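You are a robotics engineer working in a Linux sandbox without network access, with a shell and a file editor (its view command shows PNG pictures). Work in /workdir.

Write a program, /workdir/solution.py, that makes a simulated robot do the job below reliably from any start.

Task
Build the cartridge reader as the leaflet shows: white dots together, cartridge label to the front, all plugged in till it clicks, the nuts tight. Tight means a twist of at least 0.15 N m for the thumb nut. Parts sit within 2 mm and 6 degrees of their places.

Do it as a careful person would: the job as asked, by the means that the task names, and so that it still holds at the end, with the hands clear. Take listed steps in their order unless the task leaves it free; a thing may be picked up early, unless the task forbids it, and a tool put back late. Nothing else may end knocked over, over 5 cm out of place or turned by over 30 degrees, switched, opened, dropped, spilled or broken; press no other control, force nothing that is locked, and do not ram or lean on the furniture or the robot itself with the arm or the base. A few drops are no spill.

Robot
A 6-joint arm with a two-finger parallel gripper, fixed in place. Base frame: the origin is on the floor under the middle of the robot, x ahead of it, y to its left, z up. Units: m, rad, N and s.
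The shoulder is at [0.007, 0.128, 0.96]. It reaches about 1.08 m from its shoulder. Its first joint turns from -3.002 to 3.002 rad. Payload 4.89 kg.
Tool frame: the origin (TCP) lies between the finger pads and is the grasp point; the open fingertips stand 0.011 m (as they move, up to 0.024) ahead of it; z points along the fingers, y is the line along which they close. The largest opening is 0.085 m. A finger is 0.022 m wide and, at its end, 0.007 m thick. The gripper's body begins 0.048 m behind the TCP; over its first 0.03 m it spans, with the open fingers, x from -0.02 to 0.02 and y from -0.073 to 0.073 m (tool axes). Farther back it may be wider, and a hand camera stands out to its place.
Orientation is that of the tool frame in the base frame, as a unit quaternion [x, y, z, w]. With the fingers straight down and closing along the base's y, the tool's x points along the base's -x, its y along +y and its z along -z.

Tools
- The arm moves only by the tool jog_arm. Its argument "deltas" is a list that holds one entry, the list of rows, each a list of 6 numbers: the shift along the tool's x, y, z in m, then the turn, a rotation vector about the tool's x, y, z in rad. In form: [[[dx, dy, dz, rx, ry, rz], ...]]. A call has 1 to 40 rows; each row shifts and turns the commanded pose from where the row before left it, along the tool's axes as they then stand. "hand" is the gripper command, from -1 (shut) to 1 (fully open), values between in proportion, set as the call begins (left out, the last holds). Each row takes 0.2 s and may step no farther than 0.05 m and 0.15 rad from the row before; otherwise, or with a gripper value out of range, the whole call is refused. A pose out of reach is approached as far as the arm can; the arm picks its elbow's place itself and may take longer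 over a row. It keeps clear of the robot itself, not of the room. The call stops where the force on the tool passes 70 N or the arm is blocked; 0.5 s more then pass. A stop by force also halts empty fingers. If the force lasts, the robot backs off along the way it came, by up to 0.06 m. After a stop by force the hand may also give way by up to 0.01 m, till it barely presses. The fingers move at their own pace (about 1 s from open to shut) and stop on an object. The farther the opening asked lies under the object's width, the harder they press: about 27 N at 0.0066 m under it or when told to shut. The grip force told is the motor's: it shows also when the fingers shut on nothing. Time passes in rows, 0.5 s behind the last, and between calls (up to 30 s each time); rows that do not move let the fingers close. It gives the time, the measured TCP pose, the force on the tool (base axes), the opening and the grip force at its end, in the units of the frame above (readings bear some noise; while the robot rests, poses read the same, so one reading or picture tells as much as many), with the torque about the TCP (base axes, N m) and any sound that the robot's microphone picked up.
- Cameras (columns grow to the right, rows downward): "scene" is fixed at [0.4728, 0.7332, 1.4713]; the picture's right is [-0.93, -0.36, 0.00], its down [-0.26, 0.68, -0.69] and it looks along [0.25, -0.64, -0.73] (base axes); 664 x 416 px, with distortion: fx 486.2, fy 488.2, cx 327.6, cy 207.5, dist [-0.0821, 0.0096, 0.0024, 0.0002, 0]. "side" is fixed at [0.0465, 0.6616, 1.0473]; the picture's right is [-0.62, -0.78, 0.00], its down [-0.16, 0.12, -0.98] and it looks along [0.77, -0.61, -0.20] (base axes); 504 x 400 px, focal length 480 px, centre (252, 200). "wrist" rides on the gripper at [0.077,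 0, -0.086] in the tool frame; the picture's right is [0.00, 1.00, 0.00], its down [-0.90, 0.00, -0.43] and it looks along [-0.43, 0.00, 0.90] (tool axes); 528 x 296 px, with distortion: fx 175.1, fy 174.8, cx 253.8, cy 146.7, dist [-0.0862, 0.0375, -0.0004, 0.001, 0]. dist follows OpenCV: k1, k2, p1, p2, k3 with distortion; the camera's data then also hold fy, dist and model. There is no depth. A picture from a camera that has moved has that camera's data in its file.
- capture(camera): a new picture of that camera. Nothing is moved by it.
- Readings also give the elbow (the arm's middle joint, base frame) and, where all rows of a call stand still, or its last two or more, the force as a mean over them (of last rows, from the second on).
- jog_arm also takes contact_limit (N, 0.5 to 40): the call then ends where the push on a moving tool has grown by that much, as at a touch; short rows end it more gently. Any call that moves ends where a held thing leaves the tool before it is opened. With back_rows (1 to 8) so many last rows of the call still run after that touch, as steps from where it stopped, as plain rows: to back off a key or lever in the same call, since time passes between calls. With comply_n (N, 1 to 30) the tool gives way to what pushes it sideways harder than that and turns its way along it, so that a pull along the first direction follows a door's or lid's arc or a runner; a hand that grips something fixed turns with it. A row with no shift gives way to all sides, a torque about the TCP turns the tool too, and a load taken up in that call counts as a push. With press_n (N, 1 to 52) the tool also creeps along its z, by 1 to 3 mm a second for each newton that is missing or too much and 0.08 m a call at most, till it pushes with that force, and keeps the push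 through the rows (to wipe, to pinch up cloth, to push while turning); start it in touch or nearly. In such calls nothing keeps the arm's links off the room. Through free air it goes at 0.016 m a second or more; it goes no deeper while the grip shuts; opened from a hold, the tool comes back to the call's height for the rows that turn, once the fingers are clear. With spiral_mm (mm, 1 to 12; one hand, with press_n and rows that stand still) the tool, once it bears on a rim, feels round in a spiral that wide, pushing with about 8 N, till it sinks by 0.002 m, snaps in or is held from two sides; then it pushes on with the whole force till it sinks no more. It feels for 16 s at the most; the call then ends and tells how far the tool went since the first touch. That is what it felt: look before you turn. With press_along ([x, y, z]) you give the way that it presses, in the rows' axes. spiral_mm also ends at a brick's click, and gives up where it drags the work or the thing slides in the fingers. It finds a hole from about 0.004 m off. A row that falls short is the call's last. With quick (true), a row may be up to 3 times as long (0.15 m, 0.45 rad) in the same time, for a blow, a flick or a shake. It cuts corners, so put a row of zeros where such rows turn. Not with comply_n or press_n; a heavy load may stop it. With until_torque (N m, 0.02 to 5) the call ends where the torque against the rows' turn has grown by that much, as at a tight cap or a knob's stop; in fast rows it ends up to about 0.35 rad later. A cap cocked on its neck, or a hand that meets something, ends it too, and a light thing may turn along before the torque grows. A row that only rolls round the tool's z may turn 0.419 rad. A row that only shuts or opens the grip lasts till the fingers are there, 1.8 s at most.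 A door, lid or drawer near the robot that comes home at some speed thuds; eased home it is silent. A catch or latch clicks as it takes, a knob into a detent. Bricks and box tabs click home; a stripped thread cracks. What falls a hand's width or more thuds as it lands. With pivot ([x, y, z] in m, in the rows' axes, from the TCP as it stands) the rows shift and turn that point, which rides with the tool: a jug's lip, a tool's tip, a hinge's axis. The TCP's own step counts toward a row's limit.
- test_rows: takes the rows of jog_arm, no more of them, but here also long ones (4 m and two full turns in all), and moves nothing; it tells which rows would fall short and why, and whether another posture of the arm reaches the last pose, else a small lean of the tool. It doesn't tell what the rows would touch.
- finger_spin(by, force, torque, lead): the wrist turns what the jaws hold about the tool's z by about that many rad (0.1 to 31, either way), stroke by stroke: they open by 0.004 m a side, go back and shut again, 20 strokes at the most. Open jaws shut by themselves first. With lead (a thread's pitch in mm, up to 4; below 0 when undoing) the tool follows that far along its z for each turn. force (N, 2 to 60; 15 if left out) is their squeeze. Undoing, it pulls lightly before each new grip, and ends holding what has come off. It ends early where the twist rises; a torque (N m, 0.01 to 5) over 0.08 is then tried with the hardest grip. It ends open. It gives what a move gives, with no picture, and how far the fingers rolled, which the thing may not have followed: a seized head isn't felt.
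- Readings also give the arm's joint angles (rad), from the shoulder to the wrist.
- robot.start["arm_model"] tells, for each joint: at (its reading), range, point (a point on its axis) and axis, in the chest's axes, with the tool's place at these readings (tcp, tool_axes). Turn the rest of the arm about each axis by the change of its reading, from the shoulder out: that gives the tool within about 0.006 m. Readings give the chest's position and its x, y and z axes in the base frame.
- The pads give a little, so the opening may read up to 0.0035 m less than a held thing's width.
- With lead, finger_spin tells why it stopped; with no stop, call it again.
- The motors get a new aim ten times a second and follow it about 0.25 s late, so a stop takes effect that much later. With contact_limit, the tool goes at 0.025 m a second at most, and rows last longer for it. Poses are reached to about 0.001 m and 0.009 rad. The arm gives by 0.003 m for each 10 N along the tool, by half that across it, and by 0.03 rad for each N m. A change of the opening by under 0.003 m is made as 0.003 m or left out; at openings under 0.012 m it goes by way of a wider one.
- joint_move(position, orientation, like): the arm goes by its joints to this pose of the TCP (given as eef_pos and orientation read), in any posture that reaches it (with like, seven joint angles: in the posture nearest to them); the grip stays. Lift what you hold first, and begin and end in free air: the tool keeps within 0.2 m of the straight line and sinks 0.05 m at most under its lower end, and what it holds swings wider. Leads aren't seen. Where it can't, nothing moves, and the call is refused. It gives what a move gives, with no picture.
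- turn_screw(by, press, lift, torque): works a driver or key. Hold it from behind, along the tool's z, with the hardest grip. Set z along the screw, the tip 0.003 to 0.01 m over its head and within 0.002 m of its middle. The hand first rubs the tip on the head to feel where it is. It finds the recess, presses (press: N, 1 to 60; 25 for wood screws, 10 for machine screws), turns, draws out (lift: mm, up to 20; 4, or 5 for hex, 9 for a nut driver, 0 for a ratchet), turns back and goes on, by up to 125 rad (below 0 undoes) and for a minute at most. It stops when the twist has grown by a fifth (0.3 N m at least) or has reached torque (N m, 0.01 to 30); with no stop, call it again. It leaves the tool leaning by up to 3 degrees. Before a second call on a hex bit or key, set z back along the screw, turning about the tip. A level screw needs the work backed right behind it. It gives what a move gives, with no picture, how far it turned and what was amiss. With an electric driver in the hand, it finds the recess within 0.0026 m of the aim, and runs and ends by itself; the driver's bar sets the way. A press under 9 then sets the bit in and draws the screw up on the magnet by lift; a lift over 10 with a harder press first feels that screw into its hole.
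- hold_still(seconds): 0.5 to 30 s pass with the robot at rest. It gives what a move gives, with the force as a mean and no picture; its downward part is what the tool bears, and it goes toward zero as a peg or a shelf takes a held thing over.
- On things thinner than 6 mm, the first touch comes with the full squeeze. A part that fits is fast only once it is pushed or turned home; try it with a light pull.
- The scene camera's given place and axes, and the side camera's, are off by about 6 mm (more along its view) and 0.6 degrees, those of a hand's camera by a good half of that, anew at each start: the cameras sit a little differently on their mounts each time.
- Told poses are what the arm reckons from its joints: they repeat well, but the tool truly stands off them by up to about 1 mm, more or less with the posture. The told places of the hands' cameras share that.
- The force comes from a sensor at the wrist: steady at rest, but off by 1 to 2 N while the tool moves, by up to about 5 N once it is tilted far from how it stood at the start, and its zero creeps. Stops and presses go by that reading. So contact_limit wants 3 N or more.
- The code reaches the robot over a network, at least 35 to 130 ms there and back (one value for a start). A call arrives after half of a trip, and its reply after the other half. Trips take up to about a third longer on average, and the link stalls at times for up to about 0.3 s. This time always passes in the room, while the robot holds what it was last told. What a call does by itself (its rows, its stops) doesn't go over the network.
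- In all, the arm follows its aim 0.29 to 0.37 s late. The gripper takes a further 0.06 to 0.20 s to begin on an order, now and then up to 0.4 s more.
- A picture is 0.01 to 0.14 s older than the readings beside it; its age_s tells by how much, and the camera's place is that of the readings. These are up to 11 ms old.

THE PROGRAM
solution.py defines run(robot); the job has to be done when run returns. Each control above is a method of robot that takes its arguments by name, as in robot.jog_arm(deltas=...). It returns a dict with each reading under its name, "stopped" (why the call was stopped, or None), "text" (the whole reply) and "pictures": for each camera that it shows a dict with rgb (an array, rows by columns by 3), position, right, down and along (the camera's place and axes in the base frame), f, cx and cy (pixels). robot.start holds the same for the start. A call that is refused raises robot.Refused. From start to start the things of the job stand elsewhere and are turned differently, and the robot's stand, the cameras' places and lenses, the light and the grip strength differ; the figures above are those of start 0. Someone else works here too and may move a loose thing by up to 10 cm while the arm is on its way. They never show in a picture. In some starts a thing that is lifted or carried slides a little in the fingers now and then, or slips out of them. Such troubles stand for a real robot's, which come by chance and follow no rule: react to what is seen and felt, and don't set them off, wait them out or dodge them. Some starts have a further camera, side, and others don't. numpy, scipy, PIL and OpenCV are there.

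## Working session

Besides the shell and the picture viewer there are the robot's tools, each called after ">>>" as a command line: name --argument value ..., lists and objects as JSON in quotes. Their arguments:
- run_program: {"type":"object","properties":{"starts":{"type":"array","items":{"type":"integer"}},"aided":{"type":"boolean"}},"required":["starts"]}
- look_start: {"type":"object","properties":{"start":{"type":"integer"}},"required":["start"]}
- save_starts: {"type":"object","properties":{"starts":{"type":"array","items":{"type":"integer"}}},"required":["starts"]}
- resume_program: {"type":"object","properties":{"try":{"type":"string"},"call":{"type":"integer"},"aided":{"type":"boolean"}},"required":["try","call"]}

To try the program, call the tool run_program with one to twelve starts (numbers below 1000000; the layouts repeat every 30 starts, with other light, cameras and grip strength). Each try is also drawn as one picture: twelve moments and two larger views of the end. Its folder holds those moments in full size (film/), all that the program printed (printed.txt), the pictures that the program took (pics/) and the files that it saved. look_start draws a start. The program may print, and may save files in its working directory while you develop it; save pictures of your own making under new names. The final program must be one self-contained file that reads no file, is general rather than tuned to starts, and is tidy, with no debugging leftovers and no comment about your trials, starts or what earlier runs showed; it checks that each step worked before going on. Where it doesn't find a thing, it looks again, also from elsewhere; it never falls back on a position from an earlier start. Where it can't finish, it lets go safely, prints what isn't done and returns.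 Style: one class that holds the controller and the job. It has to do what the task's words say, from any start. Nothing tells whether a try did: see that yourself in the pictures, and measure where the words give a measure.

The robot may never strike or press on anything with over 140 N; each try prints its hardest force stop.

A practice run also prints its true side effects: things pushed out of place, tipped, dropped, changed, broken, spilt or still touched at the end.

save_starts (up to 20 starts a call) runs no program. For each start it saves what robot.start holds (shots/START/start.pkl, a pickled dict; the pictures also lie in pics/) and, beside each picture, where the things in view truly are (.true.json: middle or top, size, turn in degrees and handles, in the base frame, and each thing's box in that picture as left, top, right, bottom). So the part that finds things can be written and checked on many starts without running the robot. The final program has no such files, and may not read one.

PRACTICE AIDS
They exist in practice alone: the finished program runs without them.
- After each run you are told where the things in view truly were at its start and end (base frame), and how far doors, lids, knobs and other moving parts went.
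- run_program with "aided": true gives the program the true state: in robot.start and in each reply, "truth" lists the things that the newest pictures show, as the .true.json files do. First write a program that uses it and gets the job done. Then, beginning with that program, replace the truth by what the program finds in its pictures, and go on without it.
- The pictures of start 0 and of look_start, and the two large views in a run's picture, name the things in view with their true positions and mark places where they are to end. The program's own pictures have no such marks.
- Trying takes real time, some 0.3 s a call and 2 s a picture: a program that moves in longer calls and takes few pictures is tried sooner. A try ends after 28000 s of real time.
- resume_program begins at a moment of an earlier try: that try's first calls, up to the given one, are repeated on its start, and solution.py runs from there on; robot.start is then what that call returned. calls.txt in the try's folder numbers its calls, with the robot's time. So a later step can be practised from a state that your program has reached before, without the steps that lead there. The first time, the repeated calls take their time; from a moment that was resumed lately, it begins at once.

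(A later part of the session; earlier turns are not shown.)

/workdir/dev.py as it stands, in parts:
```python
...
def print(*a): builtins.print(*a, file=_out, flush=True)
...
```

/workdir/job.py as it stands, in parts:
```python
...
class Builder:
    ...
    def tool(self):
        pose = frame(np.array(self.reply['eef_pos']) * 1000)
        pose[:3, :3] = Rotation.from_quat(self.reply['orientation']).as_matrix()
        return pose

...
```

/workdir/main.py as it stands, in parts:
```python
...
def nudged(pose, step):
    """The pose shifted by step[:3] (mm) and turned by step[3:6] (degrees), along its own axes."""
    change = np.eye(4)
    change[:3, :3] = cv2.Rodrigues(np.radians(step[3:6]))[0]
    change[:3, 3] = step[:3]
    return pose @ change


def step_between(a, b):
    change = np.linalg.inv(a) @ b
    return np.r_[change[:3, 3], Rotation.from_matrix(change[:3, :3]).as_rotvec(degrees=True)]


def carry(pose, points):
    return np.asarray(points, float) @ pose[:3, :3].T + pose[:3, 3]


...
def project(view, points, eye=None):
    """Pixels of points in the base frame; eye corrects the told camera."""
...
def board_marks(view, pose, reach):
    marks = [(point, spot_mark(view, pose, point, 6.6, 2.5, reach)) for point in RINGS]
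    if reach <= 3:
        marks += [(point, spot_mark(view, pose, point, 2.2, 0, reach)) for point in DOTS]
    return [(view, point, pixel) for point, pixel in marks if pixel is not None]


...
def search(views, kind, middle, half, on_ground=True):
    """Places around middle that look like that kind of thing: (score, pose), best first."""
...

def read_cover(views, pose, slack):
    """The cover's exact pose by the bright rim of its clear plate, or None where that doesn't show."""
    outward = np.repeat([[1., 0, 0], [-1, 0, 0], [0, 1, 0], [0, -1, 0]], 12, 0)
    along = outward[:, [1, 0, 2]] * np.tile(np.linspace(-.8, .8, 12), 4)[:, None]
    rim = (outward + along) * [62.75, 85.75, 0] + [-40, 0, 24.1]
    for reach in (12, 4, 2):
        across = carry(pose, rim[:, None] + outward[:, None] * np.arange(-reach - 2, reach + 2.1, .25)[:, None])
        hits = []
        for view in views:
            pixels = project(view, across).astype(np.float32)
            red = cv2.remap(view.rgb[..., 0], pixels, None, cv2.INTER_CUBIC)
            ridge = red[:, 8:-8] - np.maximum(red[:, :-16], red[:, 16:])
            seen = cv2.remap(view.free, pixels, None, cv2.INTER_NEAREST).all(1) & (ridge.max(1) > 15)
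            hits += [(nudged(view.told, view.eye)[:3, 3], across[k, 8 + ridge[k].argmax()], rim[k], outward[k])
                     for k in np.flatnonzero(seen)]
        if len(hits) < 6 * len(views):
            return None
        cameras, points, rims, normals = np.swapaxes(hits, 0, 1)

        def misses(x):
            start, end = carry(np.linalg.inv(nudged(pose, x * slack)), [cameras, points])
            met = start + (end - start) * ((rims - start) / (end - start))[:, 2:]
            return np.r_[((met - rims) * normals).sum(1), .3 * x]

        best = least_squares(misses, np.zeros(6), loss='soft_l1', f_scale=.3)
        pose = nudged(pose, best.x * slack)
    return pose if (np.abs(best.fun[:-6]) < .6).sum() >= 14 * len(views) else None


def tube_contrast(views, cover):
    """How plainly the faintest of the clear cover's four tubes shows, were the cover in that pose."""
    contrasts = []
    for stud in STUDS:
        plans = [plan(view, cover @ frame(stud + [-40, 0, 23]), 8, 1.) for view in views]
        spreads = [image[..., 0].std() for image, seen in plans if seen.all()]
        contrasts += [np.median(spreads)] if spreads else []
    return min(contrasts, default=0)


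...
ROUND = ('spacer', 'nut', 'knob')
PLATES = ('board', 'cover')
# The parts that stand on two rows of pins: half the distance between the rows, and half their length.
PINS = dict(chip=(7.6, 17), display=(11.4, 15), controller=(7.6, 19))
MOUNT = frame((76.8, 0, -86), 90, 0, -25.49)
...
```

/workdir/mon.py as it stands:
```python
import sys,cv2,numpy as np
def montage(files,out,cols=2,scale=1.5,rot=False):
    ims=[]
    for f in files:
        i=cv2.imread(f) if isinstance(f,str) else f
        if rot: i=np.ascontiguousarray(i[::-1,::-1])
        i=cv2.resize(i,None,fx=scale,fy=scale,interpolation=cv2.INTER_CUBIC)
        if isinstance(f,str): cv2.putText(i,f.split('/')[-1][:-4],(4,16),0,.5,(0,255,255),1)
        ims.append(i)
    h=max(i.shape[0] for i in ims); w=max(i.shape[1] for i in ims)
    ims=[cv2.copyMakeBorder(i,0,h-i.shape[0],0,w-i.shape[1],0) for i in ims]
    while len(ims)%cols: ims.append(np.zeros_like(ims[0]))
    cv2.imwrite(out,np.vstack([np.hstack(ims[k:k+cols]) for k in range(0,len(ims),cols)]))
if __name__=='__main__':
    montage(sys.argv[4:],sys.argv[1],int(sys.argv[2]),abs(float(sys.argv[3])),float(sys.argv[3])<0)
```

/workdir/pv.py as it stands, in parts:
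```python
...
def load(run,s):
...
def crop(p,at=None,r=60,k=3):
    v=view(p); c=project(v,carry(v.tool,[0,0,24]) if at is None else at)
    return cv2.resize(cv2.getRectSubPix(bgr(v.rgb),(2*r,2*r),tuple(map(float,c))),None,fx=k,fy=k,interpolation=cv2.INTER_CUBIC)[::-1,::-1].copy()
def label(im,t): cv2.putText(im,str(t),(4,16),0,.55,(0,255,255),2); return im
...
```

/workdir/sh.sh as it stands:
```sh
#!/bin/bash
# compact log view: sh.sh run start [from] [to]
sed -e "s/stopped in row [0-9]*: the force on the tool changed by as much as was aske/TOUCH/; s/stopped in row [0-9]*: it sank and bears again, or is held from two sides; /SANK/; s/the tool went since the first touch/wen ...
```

View /workdir/v/a.png

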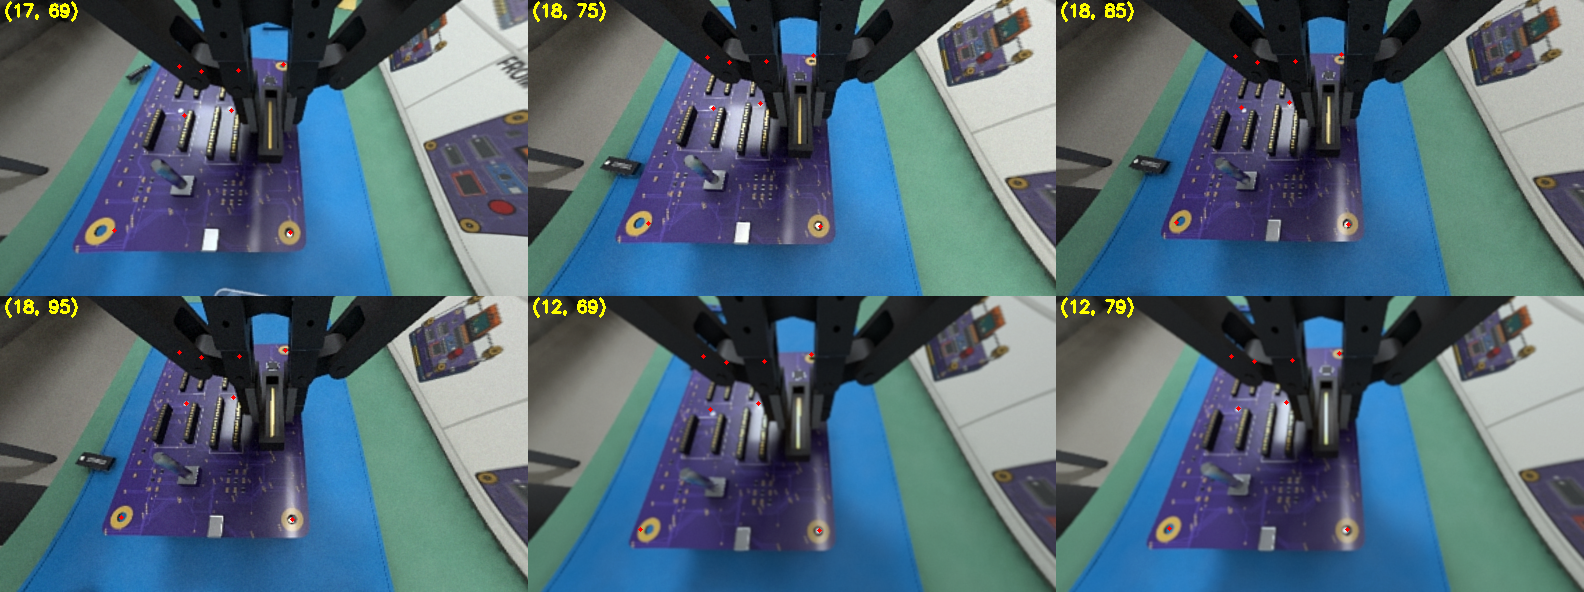

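```bash
cd /workdir && ./sh.sh 024 4 | grep -B6 -A16 "nut: it slipped" | cut -c1-190; ./sh.sh 024 19 | awk '/== step 8 /,0' | head -22 | cut -c1-170; ./sh.sh 024 18 | awk '/== step 9 /,/== step 10/' | cut -c1-170
```

```text
812 p189 free nut [ 675.5 -108.5 749.8] yaw -0.0 tilt 1.8 | err [ 0.5 0.5 -0.2] yaw 0 true tilt 0
812 p189 found nut [ 675.6 -108.6 749.8] yaw -0.0 tilt 0.0 | err [ 0.6 0.4 -0.2] yaw 0 true tilt 0
818 p190 still nut 0.9
824 p190 gripped nut [ 675.6 -108.6 749.8] yaw -105.4 tilt 0.0 | err [ 0.6 0.4 -0.2] yaw 0 true tilt 0 True 19.9 [ 0. -0. 0. 0. -0. 0.]
824 p191 first nut [-0. 0.4]
 827 #600 {} [ 674.6 -108.7 841.9] [0.3, 0.0, -0.5] [0.01, 0.03, -0.02] w0.0 ['stopped in row 3: the held thing left the tool; the commanded pose is ']
Another try at the nut: it slipped out of the fingers.
842 p195 track base cover [-0.27 0.08 -0.01] 0.1
842 p195 score nut 0.3
842 p195 sits nut [737.4 18.7 792.9] yaw -0.2 tilt 0.0 | err [-99.6 7.7 -8.1] yaw 0 true tilt 0 [ 3.9 7.3 -3.2 -0. ]
 NOT ACCEPTED inf [(array([ 52., -75., 57.]), -86.0, 0), (array([51., 75., 57.]), -65.0, 0), (array([-53., 75., 57.]), 113.0, 0), (array([-132., -165., 6.]), 104.0, 180)]
857 p203 free nut [652.8 -77. 747. ] yaw -0.0 tilt 2.7 | err [-0.2 1. -3. ] yaw 0 true tilt 180
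857 p203 found nut [652.8 -77.1 747. ] yaw -0.0 tilt 0.0 | err [-0.2 0.9 -3. ] yaw 0 true tilt 180
864 p204 still nut 0.8
869 p204 gripped nut [652.8 -77.1 747. ] yaw -105.4 tilt 0.0 | err [-0.2 0.9 -3. ] yaw 0 true tilt 180 True 19.9 [ 0. -0. -1. 0. -0. 0.]
869 p205 first nut [0. 0.]
874 p206 slide nut [ 0. -0.3 0. 0. -0. 0. ]
878 p206 touch nut -0.7
890 p210 track base cover [ 0.19 -0.04 -0.02] 0.5
890 p210 score nut 0.6
890 p210 sits nut [733.2 11.7 793.2] yaw -0.2 tilt 0.0 | err [-0.8 0.7 -3.8] yaw 0 true tilt 180 [-0.4 0.3 -2.9 0. ]
890 p210 done nut [733.7 11.4 796.1] yaw -0.2 tilt 0.0 | err [-0.3 0.4 -0.9] yaw 0 true tilt 180
== step 15 after call 651 time 890 cpu 29
== step 8 after call 306 time 418 cpu 18
426 p105 found display [524.8 311.2 749.3] yaw 0.2 tilt 0.0 | err [-0.2 0.2 -0.7] yaw 0 true tilt 0
434 p106 still display 0
Another try at the display: it isn't where it was.
442 p110 track base board [-0.05 0.06 -0.07] 0.3
 NOT ACCEPTED inf [(array([-110., 225., 6.]), -90.0, 0)]
449 p114 found display [524.8 311.3 749.3] yaw 0.2 tilt 0.0 | err [-0.2 0.3 -0.7] yaw 0 true tilt 0
454 p115 still display 0
Another try at the display: it isn't where it was.
461 p119 track base board [-0. -0.06 0.08] 0.1
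 NOT ACCEPTED inf [(array([-110., 225., 6.]), -90.0, 0)]
469 p123 found display [524.7 311.3 749.3] yaw 0.2 tilt 0.0 | err [-0.3 0.3 -0.7] yaw 0 true tilt 0
473 p124 still display 0
Another try at the display: it isn't where it was.
481 p128 track base board [-0.05 -0.03 -0.01] -0.0
 NOT ACCEPTED inf [(array([-110., 225., 6.]), -90.0, 0)]
489 p132 found display [524.8 311.2 749.5] yaw 0.1 tilt 0.0 | err [-0.2 0.2 -0.5] yaw 0 true tilt 0
493 p133 still display 0.2
498 p133 gripped display [524.8 311.2 749.5] yaw 0.1 tilt 0.0 | err [-0.2 0.2 -0.5] yaw 0 true tilt 0 False 26.8 [-8. 0. 0. 0. 0. 0.]
498 p134 first display [0.2 0.8]
 505 #382 {lim: 4} [535.7 374.5 772.7] [0.0, -0.4, 0.9] [0.04, -0.05, -0.01] w26.8 ['TOUCH']
505 p134 set down display [535.2 365.9 749.6] yaw 0.1 tilt 0.0 | err [ 9.2 54.9 -0.4] yaw -1 true tilt 0
== step 9 after call 462 time 640 cpu 22
649 p136 found controller [747.8 308. 749.9] yaw -141.5 tilt 0.0 | err [ 0.8 -1. -1.1] yaw -1 true tilt 0
653 p137 still controller 0.6
658 p137 gripped controller [747.8 308. 749.9] yaw -141.5 tilt 0.0 | err [ 0.8 -1. -1.1] yaw -1 true tilt 0 True 18.5 [-0. 0. 0. -0. 0. 0.]
658 p138 first controller [0.1 0. ]
666 p139 slide controller [ 0. -2.1 0. 0. -0. -0. ]
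 675 #485 {lim: 4} [747.8 308.4 774.8] [0.7, 0.6, 1.0] [-0.09, 0.1, -0.01] w18.5 ['TOUCH']
675 p139 set down controller [747.9 307.8 750.3] yaw -141.5 tilt 0.0 | err [-47.1 282.8 -36.7] yaw -142 true tilt 0
Another try at the controller: it slid in the fingers.
690 p143 track base board [-0.04 0.06 -0.05] 0.4
 NOT ACCEPTED inf [(array([-39., 274., 7.]), 129.0, 0)]
698 p147 found controller [747.6 308.2 749.7] yaw -141.3 tilt 0.0 | err [ 0.6 -0.8 -1.3] yaw -0 true tilt 0
702 p148 still controller 0.5
707 p148 gripped controller [747.6 308.2 749.7] yaw -141.3 tilt 0.0 | err [ 0.6 -0.8 -1.3] yaw -0 true tilt 0 True 18.5 [-0. 0. 0. -0. 0. -0.]
707 p149 first controller [0. 0.3]
716 p150 slide controller [-0. -0. -0. -0. -0. -0.]
 718 #519 {lim: 4} [794.3 25. 803.7] [1.0, 0.6, -0.3] [-0.07, 0.15, -0.02] w18.5 ['TOUCH']
718 p150 touch controller [ 0. 0.1 -7.3 0.1 -0.1 0. ]
 720 #520 {P: 13} [794.4 24.6 801.8] [-3.1, 1.4, 14.3] [-0.18, 0.28, -0.03] w18.5 []
720 p150 pressed controller [ 0.4 0. -5.4 0.1 0.2 -0.1]
 723 #521 {P: 26} [794.7 25.6 797.2] [-9.5, 2.7, 25.1] [-0.1, 0.33, 0.0] w18.5 []
 725 #522 {P: 32} [794.8 25.5 797.1] [-9.5, 4.5, 31.2] [0.02, 0.38, -0.02] w18.5 []
 727 #523 {P: 38} [794.8 25.4 796.8] [-9.6, 3.6, 38.8] [0.08, 0.38, -0.01] w18.5 []
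742 p154 track base board [ 0.48 -0.27 0.04] 0.4
742 p154 sits controller [794.8 25.2 774.1] yaw 0.1 tilt 0.0 | err [-0.2 -0.8 -3.9] yaw 0 true tilt 11 [-0.1 0.6 0.7 -0. ]
 NOT ACCEPTED 0.7 [(array([ 8., -9., 34.]), -90.0, 11)]
745 p155 still controller 0.5
749 p155 gripped controller [794.8 25.2 774.1] yaw 0.1 tilt 0.0 | err [-0.2 -0.8 -3.9] yaw 0 true tilt 11 True 18.5 [ 0. 0. -1. 0. -0. 180.]
749 p156 first controller [-0.1 0.7]
 752 #542 {P: 26} [795. 24.9 797.3] [-6.7, 0.7, 26.4] [0.29, 0.37, -0.02] w18.5 []
 754 #543 {P: 32} [795. 24.9 796.6] [-8.9, 0.7, 32.1] [0.26, 0.39, -0.06] w18.5 []
 756 #544 {P: 38} [795.1 24.9 796.3] [-7.6, 0.2, 35.9] [0.13, 0.42, -0.05] w18.5 []
772 p160 track base board [ 0.06 0.13 -0.02] 0.4
772 p160 sits controller [795. 25.4 773.9] yaw 0.1 tilt 0.0 | err [ 0. -0.6 -4.1] yaw 0 true tilt 11 [0. 0.8 0.6 0. ]
 NOT ACCEPTED 0.6 [(array([ 8., -9., 34.]), -90.0, 11)]
779 p161 still controller 0.6
783 p161 gripped controller [795. 25.4 773.9] yaw 0.1 tilt 0.0 | err [ 0. -0.6 -4.1] yaw 0 true tilt 11 False 18.5 [ 0. 0. -2. 0. -0. 180.]
783 p162 first controller [-0. 0.4]
 785 #563 {P: 26} [795.2 25.4 798.9] [-5.9, 0.3, 26.1] [0.24, 0.39, 0.03] w18.5 []
 787 #564 {P: 32} [795.1 25.1 797.5] [-6.2, 0.2, 32.2] [0.05, 0.37, 0.0] w18.5 []
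 790 #565 {P: 38} [795.2 25.2 797. ] [-7.9, 0.4, 37.8] [0.02, 0.43, -0.03] w18.5 []
805 p166 track base board [0.34 0.16 0.04] 0.5
805 p166 sits controller [795.3 25.6 774. ] yaw 0.2 tilt 0.0 | err [ 0.3 -0.4 -4. ] yaw 0 true tilt 11 [-0. 0.8 0.6 0. ]
805 p166 done controller [795.3 24.8 773.4] yaw 0.2 tilt 0.0 | err [ 0.3 -1.2 -4.6] yaw 0 true tilt 11
== step 10 after call 578 time 805 cpu 26
```

```bash
cd /workdir && python - <<'E'
from pv import *
ims=[]
for s,ii in ((19,(106,124,134,228)),(10,(101,102,112,113)),(12,(111,112,295,296)),(4,(200,202,204,205))):
    L=load('024',s)
    for i in ii:
        at=[524.8,311.2,750] if (s==19 and i<130) else [652.8,-77.1,747] if s==4 and i<205 else None
        ims.append(label(crop(L[i],at,45 if at is None else 30,3.5 if at is None else 5.25),(s,i)))
montage(ims,'v/a.png',4,1)
E
```

```text
(no output)
```

View /workdir/v/a.png

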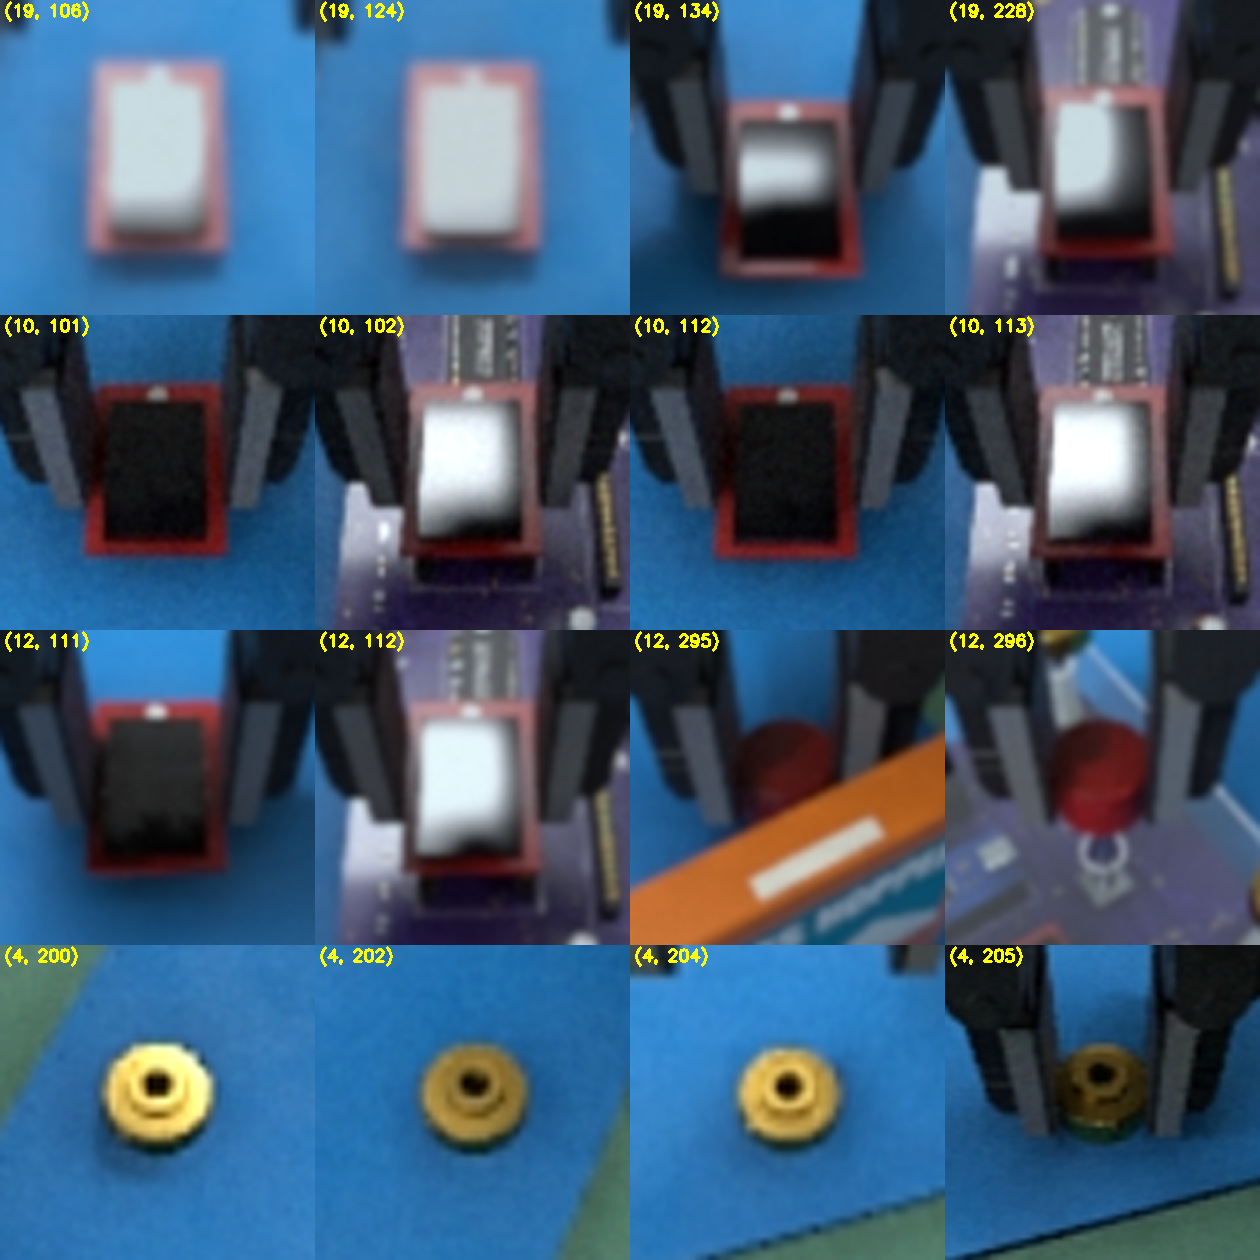

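```bash
cd /workdir
python - <<'E'
h=open('head.py').read()
a=h.index('def read_cover('); b=h.index('def tube_contrast(')
h=h[:a]+'''def read_rim(views, kind, pose, slack):
    """The exact pose of a plate by its rim, a bright line on the cover and an edge of colour on the board, or None."""
    outward = np.repeat([[1., 0, 0], [-1, 0, 0], [0, 1, 0], [0, -1, 0]], 12, 0)
    along = outward[:, [1, 0, 2]] * np.tile(np.linspace(-.8, .8, 12), 4)[:, None]
    half, middle = RIMS[kind]
    rim = (outward + along) * half + middle
    for reach in (14, 8, 4, 2):
        across = carry(pose, rim[:, None] + outward[:, None] * np.arange(-reach - 2, reach + 2.1, .25)[:, None])
        hits = []
        for view in views:
            pixels = project(view, across).astype(np.float32)
            red, green, _ = cv2.split(cv2.remap(view.rgb, pixels, None, cv2.INTER_CUBIC))
            if kind == 'cover':
                ridge = red[:, 8:-8] - np.maximum(red[:, :-16], red[:, 16:])
            else:
                purple = np.cumsum(np.clip(red - green, -70, 15), 1)
                ridge = (2 * purple[:, 8:-8] - purple[:, :-16] - purple[:, 16:]) / 8
            free = cv2.remap(view.free, pixels, None, cv2.INTER_NEAREST)
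            ridge = ridge * free[:, :-16] * free[:, 16:]
            hits += [(nudged(view.told, view.eye)[:3, 3], across[k, 8 + ridge[k].argmax()], rim[k], outward[k])
                     for k in np.flatnonzero(ridge.max(1) > 15)]
        if len(hits) < 6 * len(views):
            return None
        cameras, points, rims, normals = np.swapaxes(hits, 0, 1)

        def misses(x):
            start, end = carry(np.linalg.inv(nudged(pose, x * slack)), [cameras, points])
            met = start + (end - start) * ((rims - start) / (end - start))[:, 2:]
            return np.r_[((met - rims) * normals).sum(1), .3 * x]

        best = least_squares(misses, np.zeros(6), loss='soft_l1', f_scale=.3)
        pose = nudged(pose, best.x * slack)
    return pose if (np.abs(best.fun[:-6]) < .6).sum() >= 14 * len(views) else None


'''+h[b:]
h=h.replace("PLATES = ('board', 'cover')\n","PLATES = ('board', 'cover')\nRIMS = dict(board=((62, 85, 0), (0, 0, 8.6)), cover=((62.75, 85.75, 0), (-40, 0, 24.1)))\n")
open('head.py','w').write(h)
E
cat head.py job.py > main.py; cat > t26.py <<'E'
from pv import *
import re,glob
np.set_printoptions(suppress=True,precision=1,linewidth=200)
for f in sorted(glob.glob('runs/02[34]_*/out.txt')):
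    run,s=re.search(r'(\d+)_start(\d+)',f).groups(); L=None
    T=open(f).read()
    for m in re.finditer(r'p(\d+) slide (board|cover) (.*)\n',T):
        if m[2]!=sys.argv[1]: continue
        L=L or load(run,s); i=int(m[1]); v=view(L[i]); pose=v.tool@L[i]['held'][1]
        r=read_rim([v],m[2],pose,np.array([1,3,4,4,4,1.]))
        out='None' if r is None else step_between(pose,r)
        if r is not None and m[2]=='board':
            marks=board_marks(v,r,3)
            out=str(out)+' marks '+str([ (np.linalg.norm(project(v,carry(r,p))-px)).round(1).item() for _,p,px in marks])
        print(run,s,m[3],'->',out)
E
OPENBLAS_NUM_THREADS=1 python t26.py board
```

```text
023 0 [ 0.3  0.3  0.4 -0.1 -0.4 -0.1] -> [ 0.1  0.2 -0.1 -0.5 -0.3  0.1] marks [0.9, 1.1, 0.2, 0.3, 0.3, 0.2]
023 14 [-0.  -0.1  0.4 -0.2  0.   0.1] -> [-0.5 -0.2  0.7 -0.3 -1.5  0.1] marks [1.0, 0.6, 1.3, 0.6, 1.0, 0.6]
023 23 [-0.3 -0.  -0.5 -0.1 -0.6  0.2] -> [-0.1 -0.1 -0.   0.1 -1.  -0.1] marks [0.5, 0.2, 0.4]
023 26 [-0.3  0.3 -0.6 -0.1 -0.2  0. ] -> [ 0.1  0.3 -1.3  0.2  1.1 -0.1] marks [0.6, 0.7]
023 3 [-0.3  0.3  0.1  0.2  1.5  0.1] -> [-0.3  0.1  0.  -0.1  1.2  0.2] marks [0.4, 0.8, 0.3, 0.2, 0.2, 0.3]
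023 5 [-0.5 -0.  -1.1  0.5  1.5  0.3] -> [ 0.2 -0.2 -0.4  0.5  0.5 -0. ] marks [1.1, 0.5, 0.6]
023 6 [-0.3  0.3 -0.5 -0.4 -0.8  0.1] -> [-0.4  0.4  0.1 -0.  -1.2  0. ] marks [0.3, 0.1, 0.5]
023 7 [ 0.1  0.2  0.6 -0.2 -0.3 -0. ] -> [ 0.5  0.2  0.3  0.2  0.5 -0.3] marks [0.7, 0.6, 0.6]
023 8 False -> [ 1.7  0.2 -2.9  0.5  4.8 -0.4] marks [1.5, 3.0]
023 9 [-0.5  0.8 -1.4  0.4  2.3  0.3] -> [ 0.6  0.5 -0.8  0.4  1.4 -0.2] marks [1.6, 0.9, 1.1]
024 1 [ 0.2  0.   0.7 -0.2 -1.2  0.1] -> [ 0.2  0.2 -0.6  0.2  0.7 -0.1] marks [0.4, 0.5, 0.6]
024 10 [ 0.   0.1 -0.2 -0.1  0.  -0. ] -> [ 0.2 -0.  -0.2 -0.5 -0.3  0.1] marks [0.2, 1.1, 0.1, 0.4, 0.0, 0.1]
024 11 [-0.1 -0.6  0.1 -0.1 -1.1  0.2] -> [ 0.  -0.4  0.3  0.4 -0.8 -0. ] marks [0.3, 0.4, 0.6]
024 12 [ 0.2 -0.1 -0.5  4.1 -0.2 -0.3] -> [-0.  -0.5 -5.7  0.8 -0.3 -0.4] marks [0.9, 0.5, 0.3]
024 12 [ 0.  -0.4  0.3 -0.2 -0.9 -0.1] -> [ 0.2 -0.4 -1.4  0.3  1.1 -0.5] marks [1.0, 0.8, 1.0]
024 13 False -> [-0.1  0.1 -0.2  0.2  0.1 -0.1] marks [0.6, 0.4]
024 15 [-0.2  0.4  0.1  0.  -0.1 -0.2] -> [ 0.2  0.4  0.1  0.1 -0.2 -0.5] marks [0.7, 0.6, 0.6]
024 16 [-0.3  0.1  0.1  0.1  0.3 -0. ] -> [-0.1  0.   0.2  0.1 -0.3 -0.3] marks [0.7, 0.5, 0.3]
024 17 [-1.5 -1.7 -2.2 -7.1  0.3  0.2] -> [-1.3 -0.1  3.2  0.1  5.8 -0. ] marks [1.1, 0.6, 0.5]
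024 18 [-1.2 -0.2  1.5 -2.2  0.7 -0.1] -> [-1.4  0.1 -0.8 -1.5  5.3  0.1] marks [0.2, 0.4, 0.5]
024 18 False -> [-0.3  0.6 -4.9 -0.7  1.1  0.1] marks [0.3, 0.2]
024 18 [-0.   0.2 -0.1 -0.2 -0.5  0.2] -> [ 0.   0.2 -0.4  0.   0.1 -0. ] marks [0.4, 0.3, 0.3]
024 19 [-0.   0.   0.9 -0.  -0.7 -0. ] -> [ 0.2  0.  -0.3 -0.6  0.7  0.2] marks [0.7, 1.2, 1.3, 1.1, 1.5, 0.9]
024 20 [-0.3  0.2 -0.5 -0.1  0.3  0.3] -> [ 0.   0.  -0.9  0.1  0.8  0.1] marks [0.9, 0.5, 0.6]
024 4 [ 0.1 -0.4  0.6 -0.4 -1.3 -0.4] -> [ 0.2 -0.1 -0.9 -0.2  0.9 -0.3] marks [0.6, 0.5, 0.8]
```

```bash
cd /workdir && ls && wc -l head.py job.py dev.py && cat mk.sh
```

```text
P0.npy
a.txt
b.txt
ba0.py
cam.py
cases.py
d0.npy
dev.py
devbase.py
dims.json
dims_base.json
dims_cartridge.json
dims_chip.json
dims_controller.json
dims_cover.json
dims_display.json
dims_knob.json
dims_nut.json
dims_spacer.json
ds.py
e.py
eyes.pkl
geo.py
head.py
head_v1.py
head_v2.py
head_v3.py
job.py
job_v1.py
job_v2.py
job_v3.py
lay.py
lg.py
lib.py
lib2.py
main.py
mk.sh
models.py
mon.py
ov.py
pics
plug.py
pv.py
runs
sh.sh
sheet.py
shots
solution.py
start0
sum.sh
t1.py
t10.py
t11.py
t12.py
t13.py
t14.py
t15.py
t16.py
t17.py
t18.py
t19.py
t2.py
t20.py
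t21.py
t22.py
t23.py
t24.py
t25.py
t26.py
t3.py
t4.py
t5.py
t6.py
t7.py
t8.py
t9.py
tr.py
v
  453 head.py
  753 job.py
   69 dev.py
 1275 total
#!/bin/bash
# ./mk.sh            -> final program;  ./mk.sh "LAST=6;SKIP_SPIN=1;RESUME=('019_start1',3)" -> dev build
cd /workdir; cat head.py job.py > main.py
if [ -z "$1" ]; then cp main.py solution.py; else (cat main.py dev.py; echo "LAST=99;LENIENT=0;SKIP_SPIN=0;RESUME=None;$1") > solution.py; fi
python -c "import ast;ast.parse(open('solution.py').read())"
```

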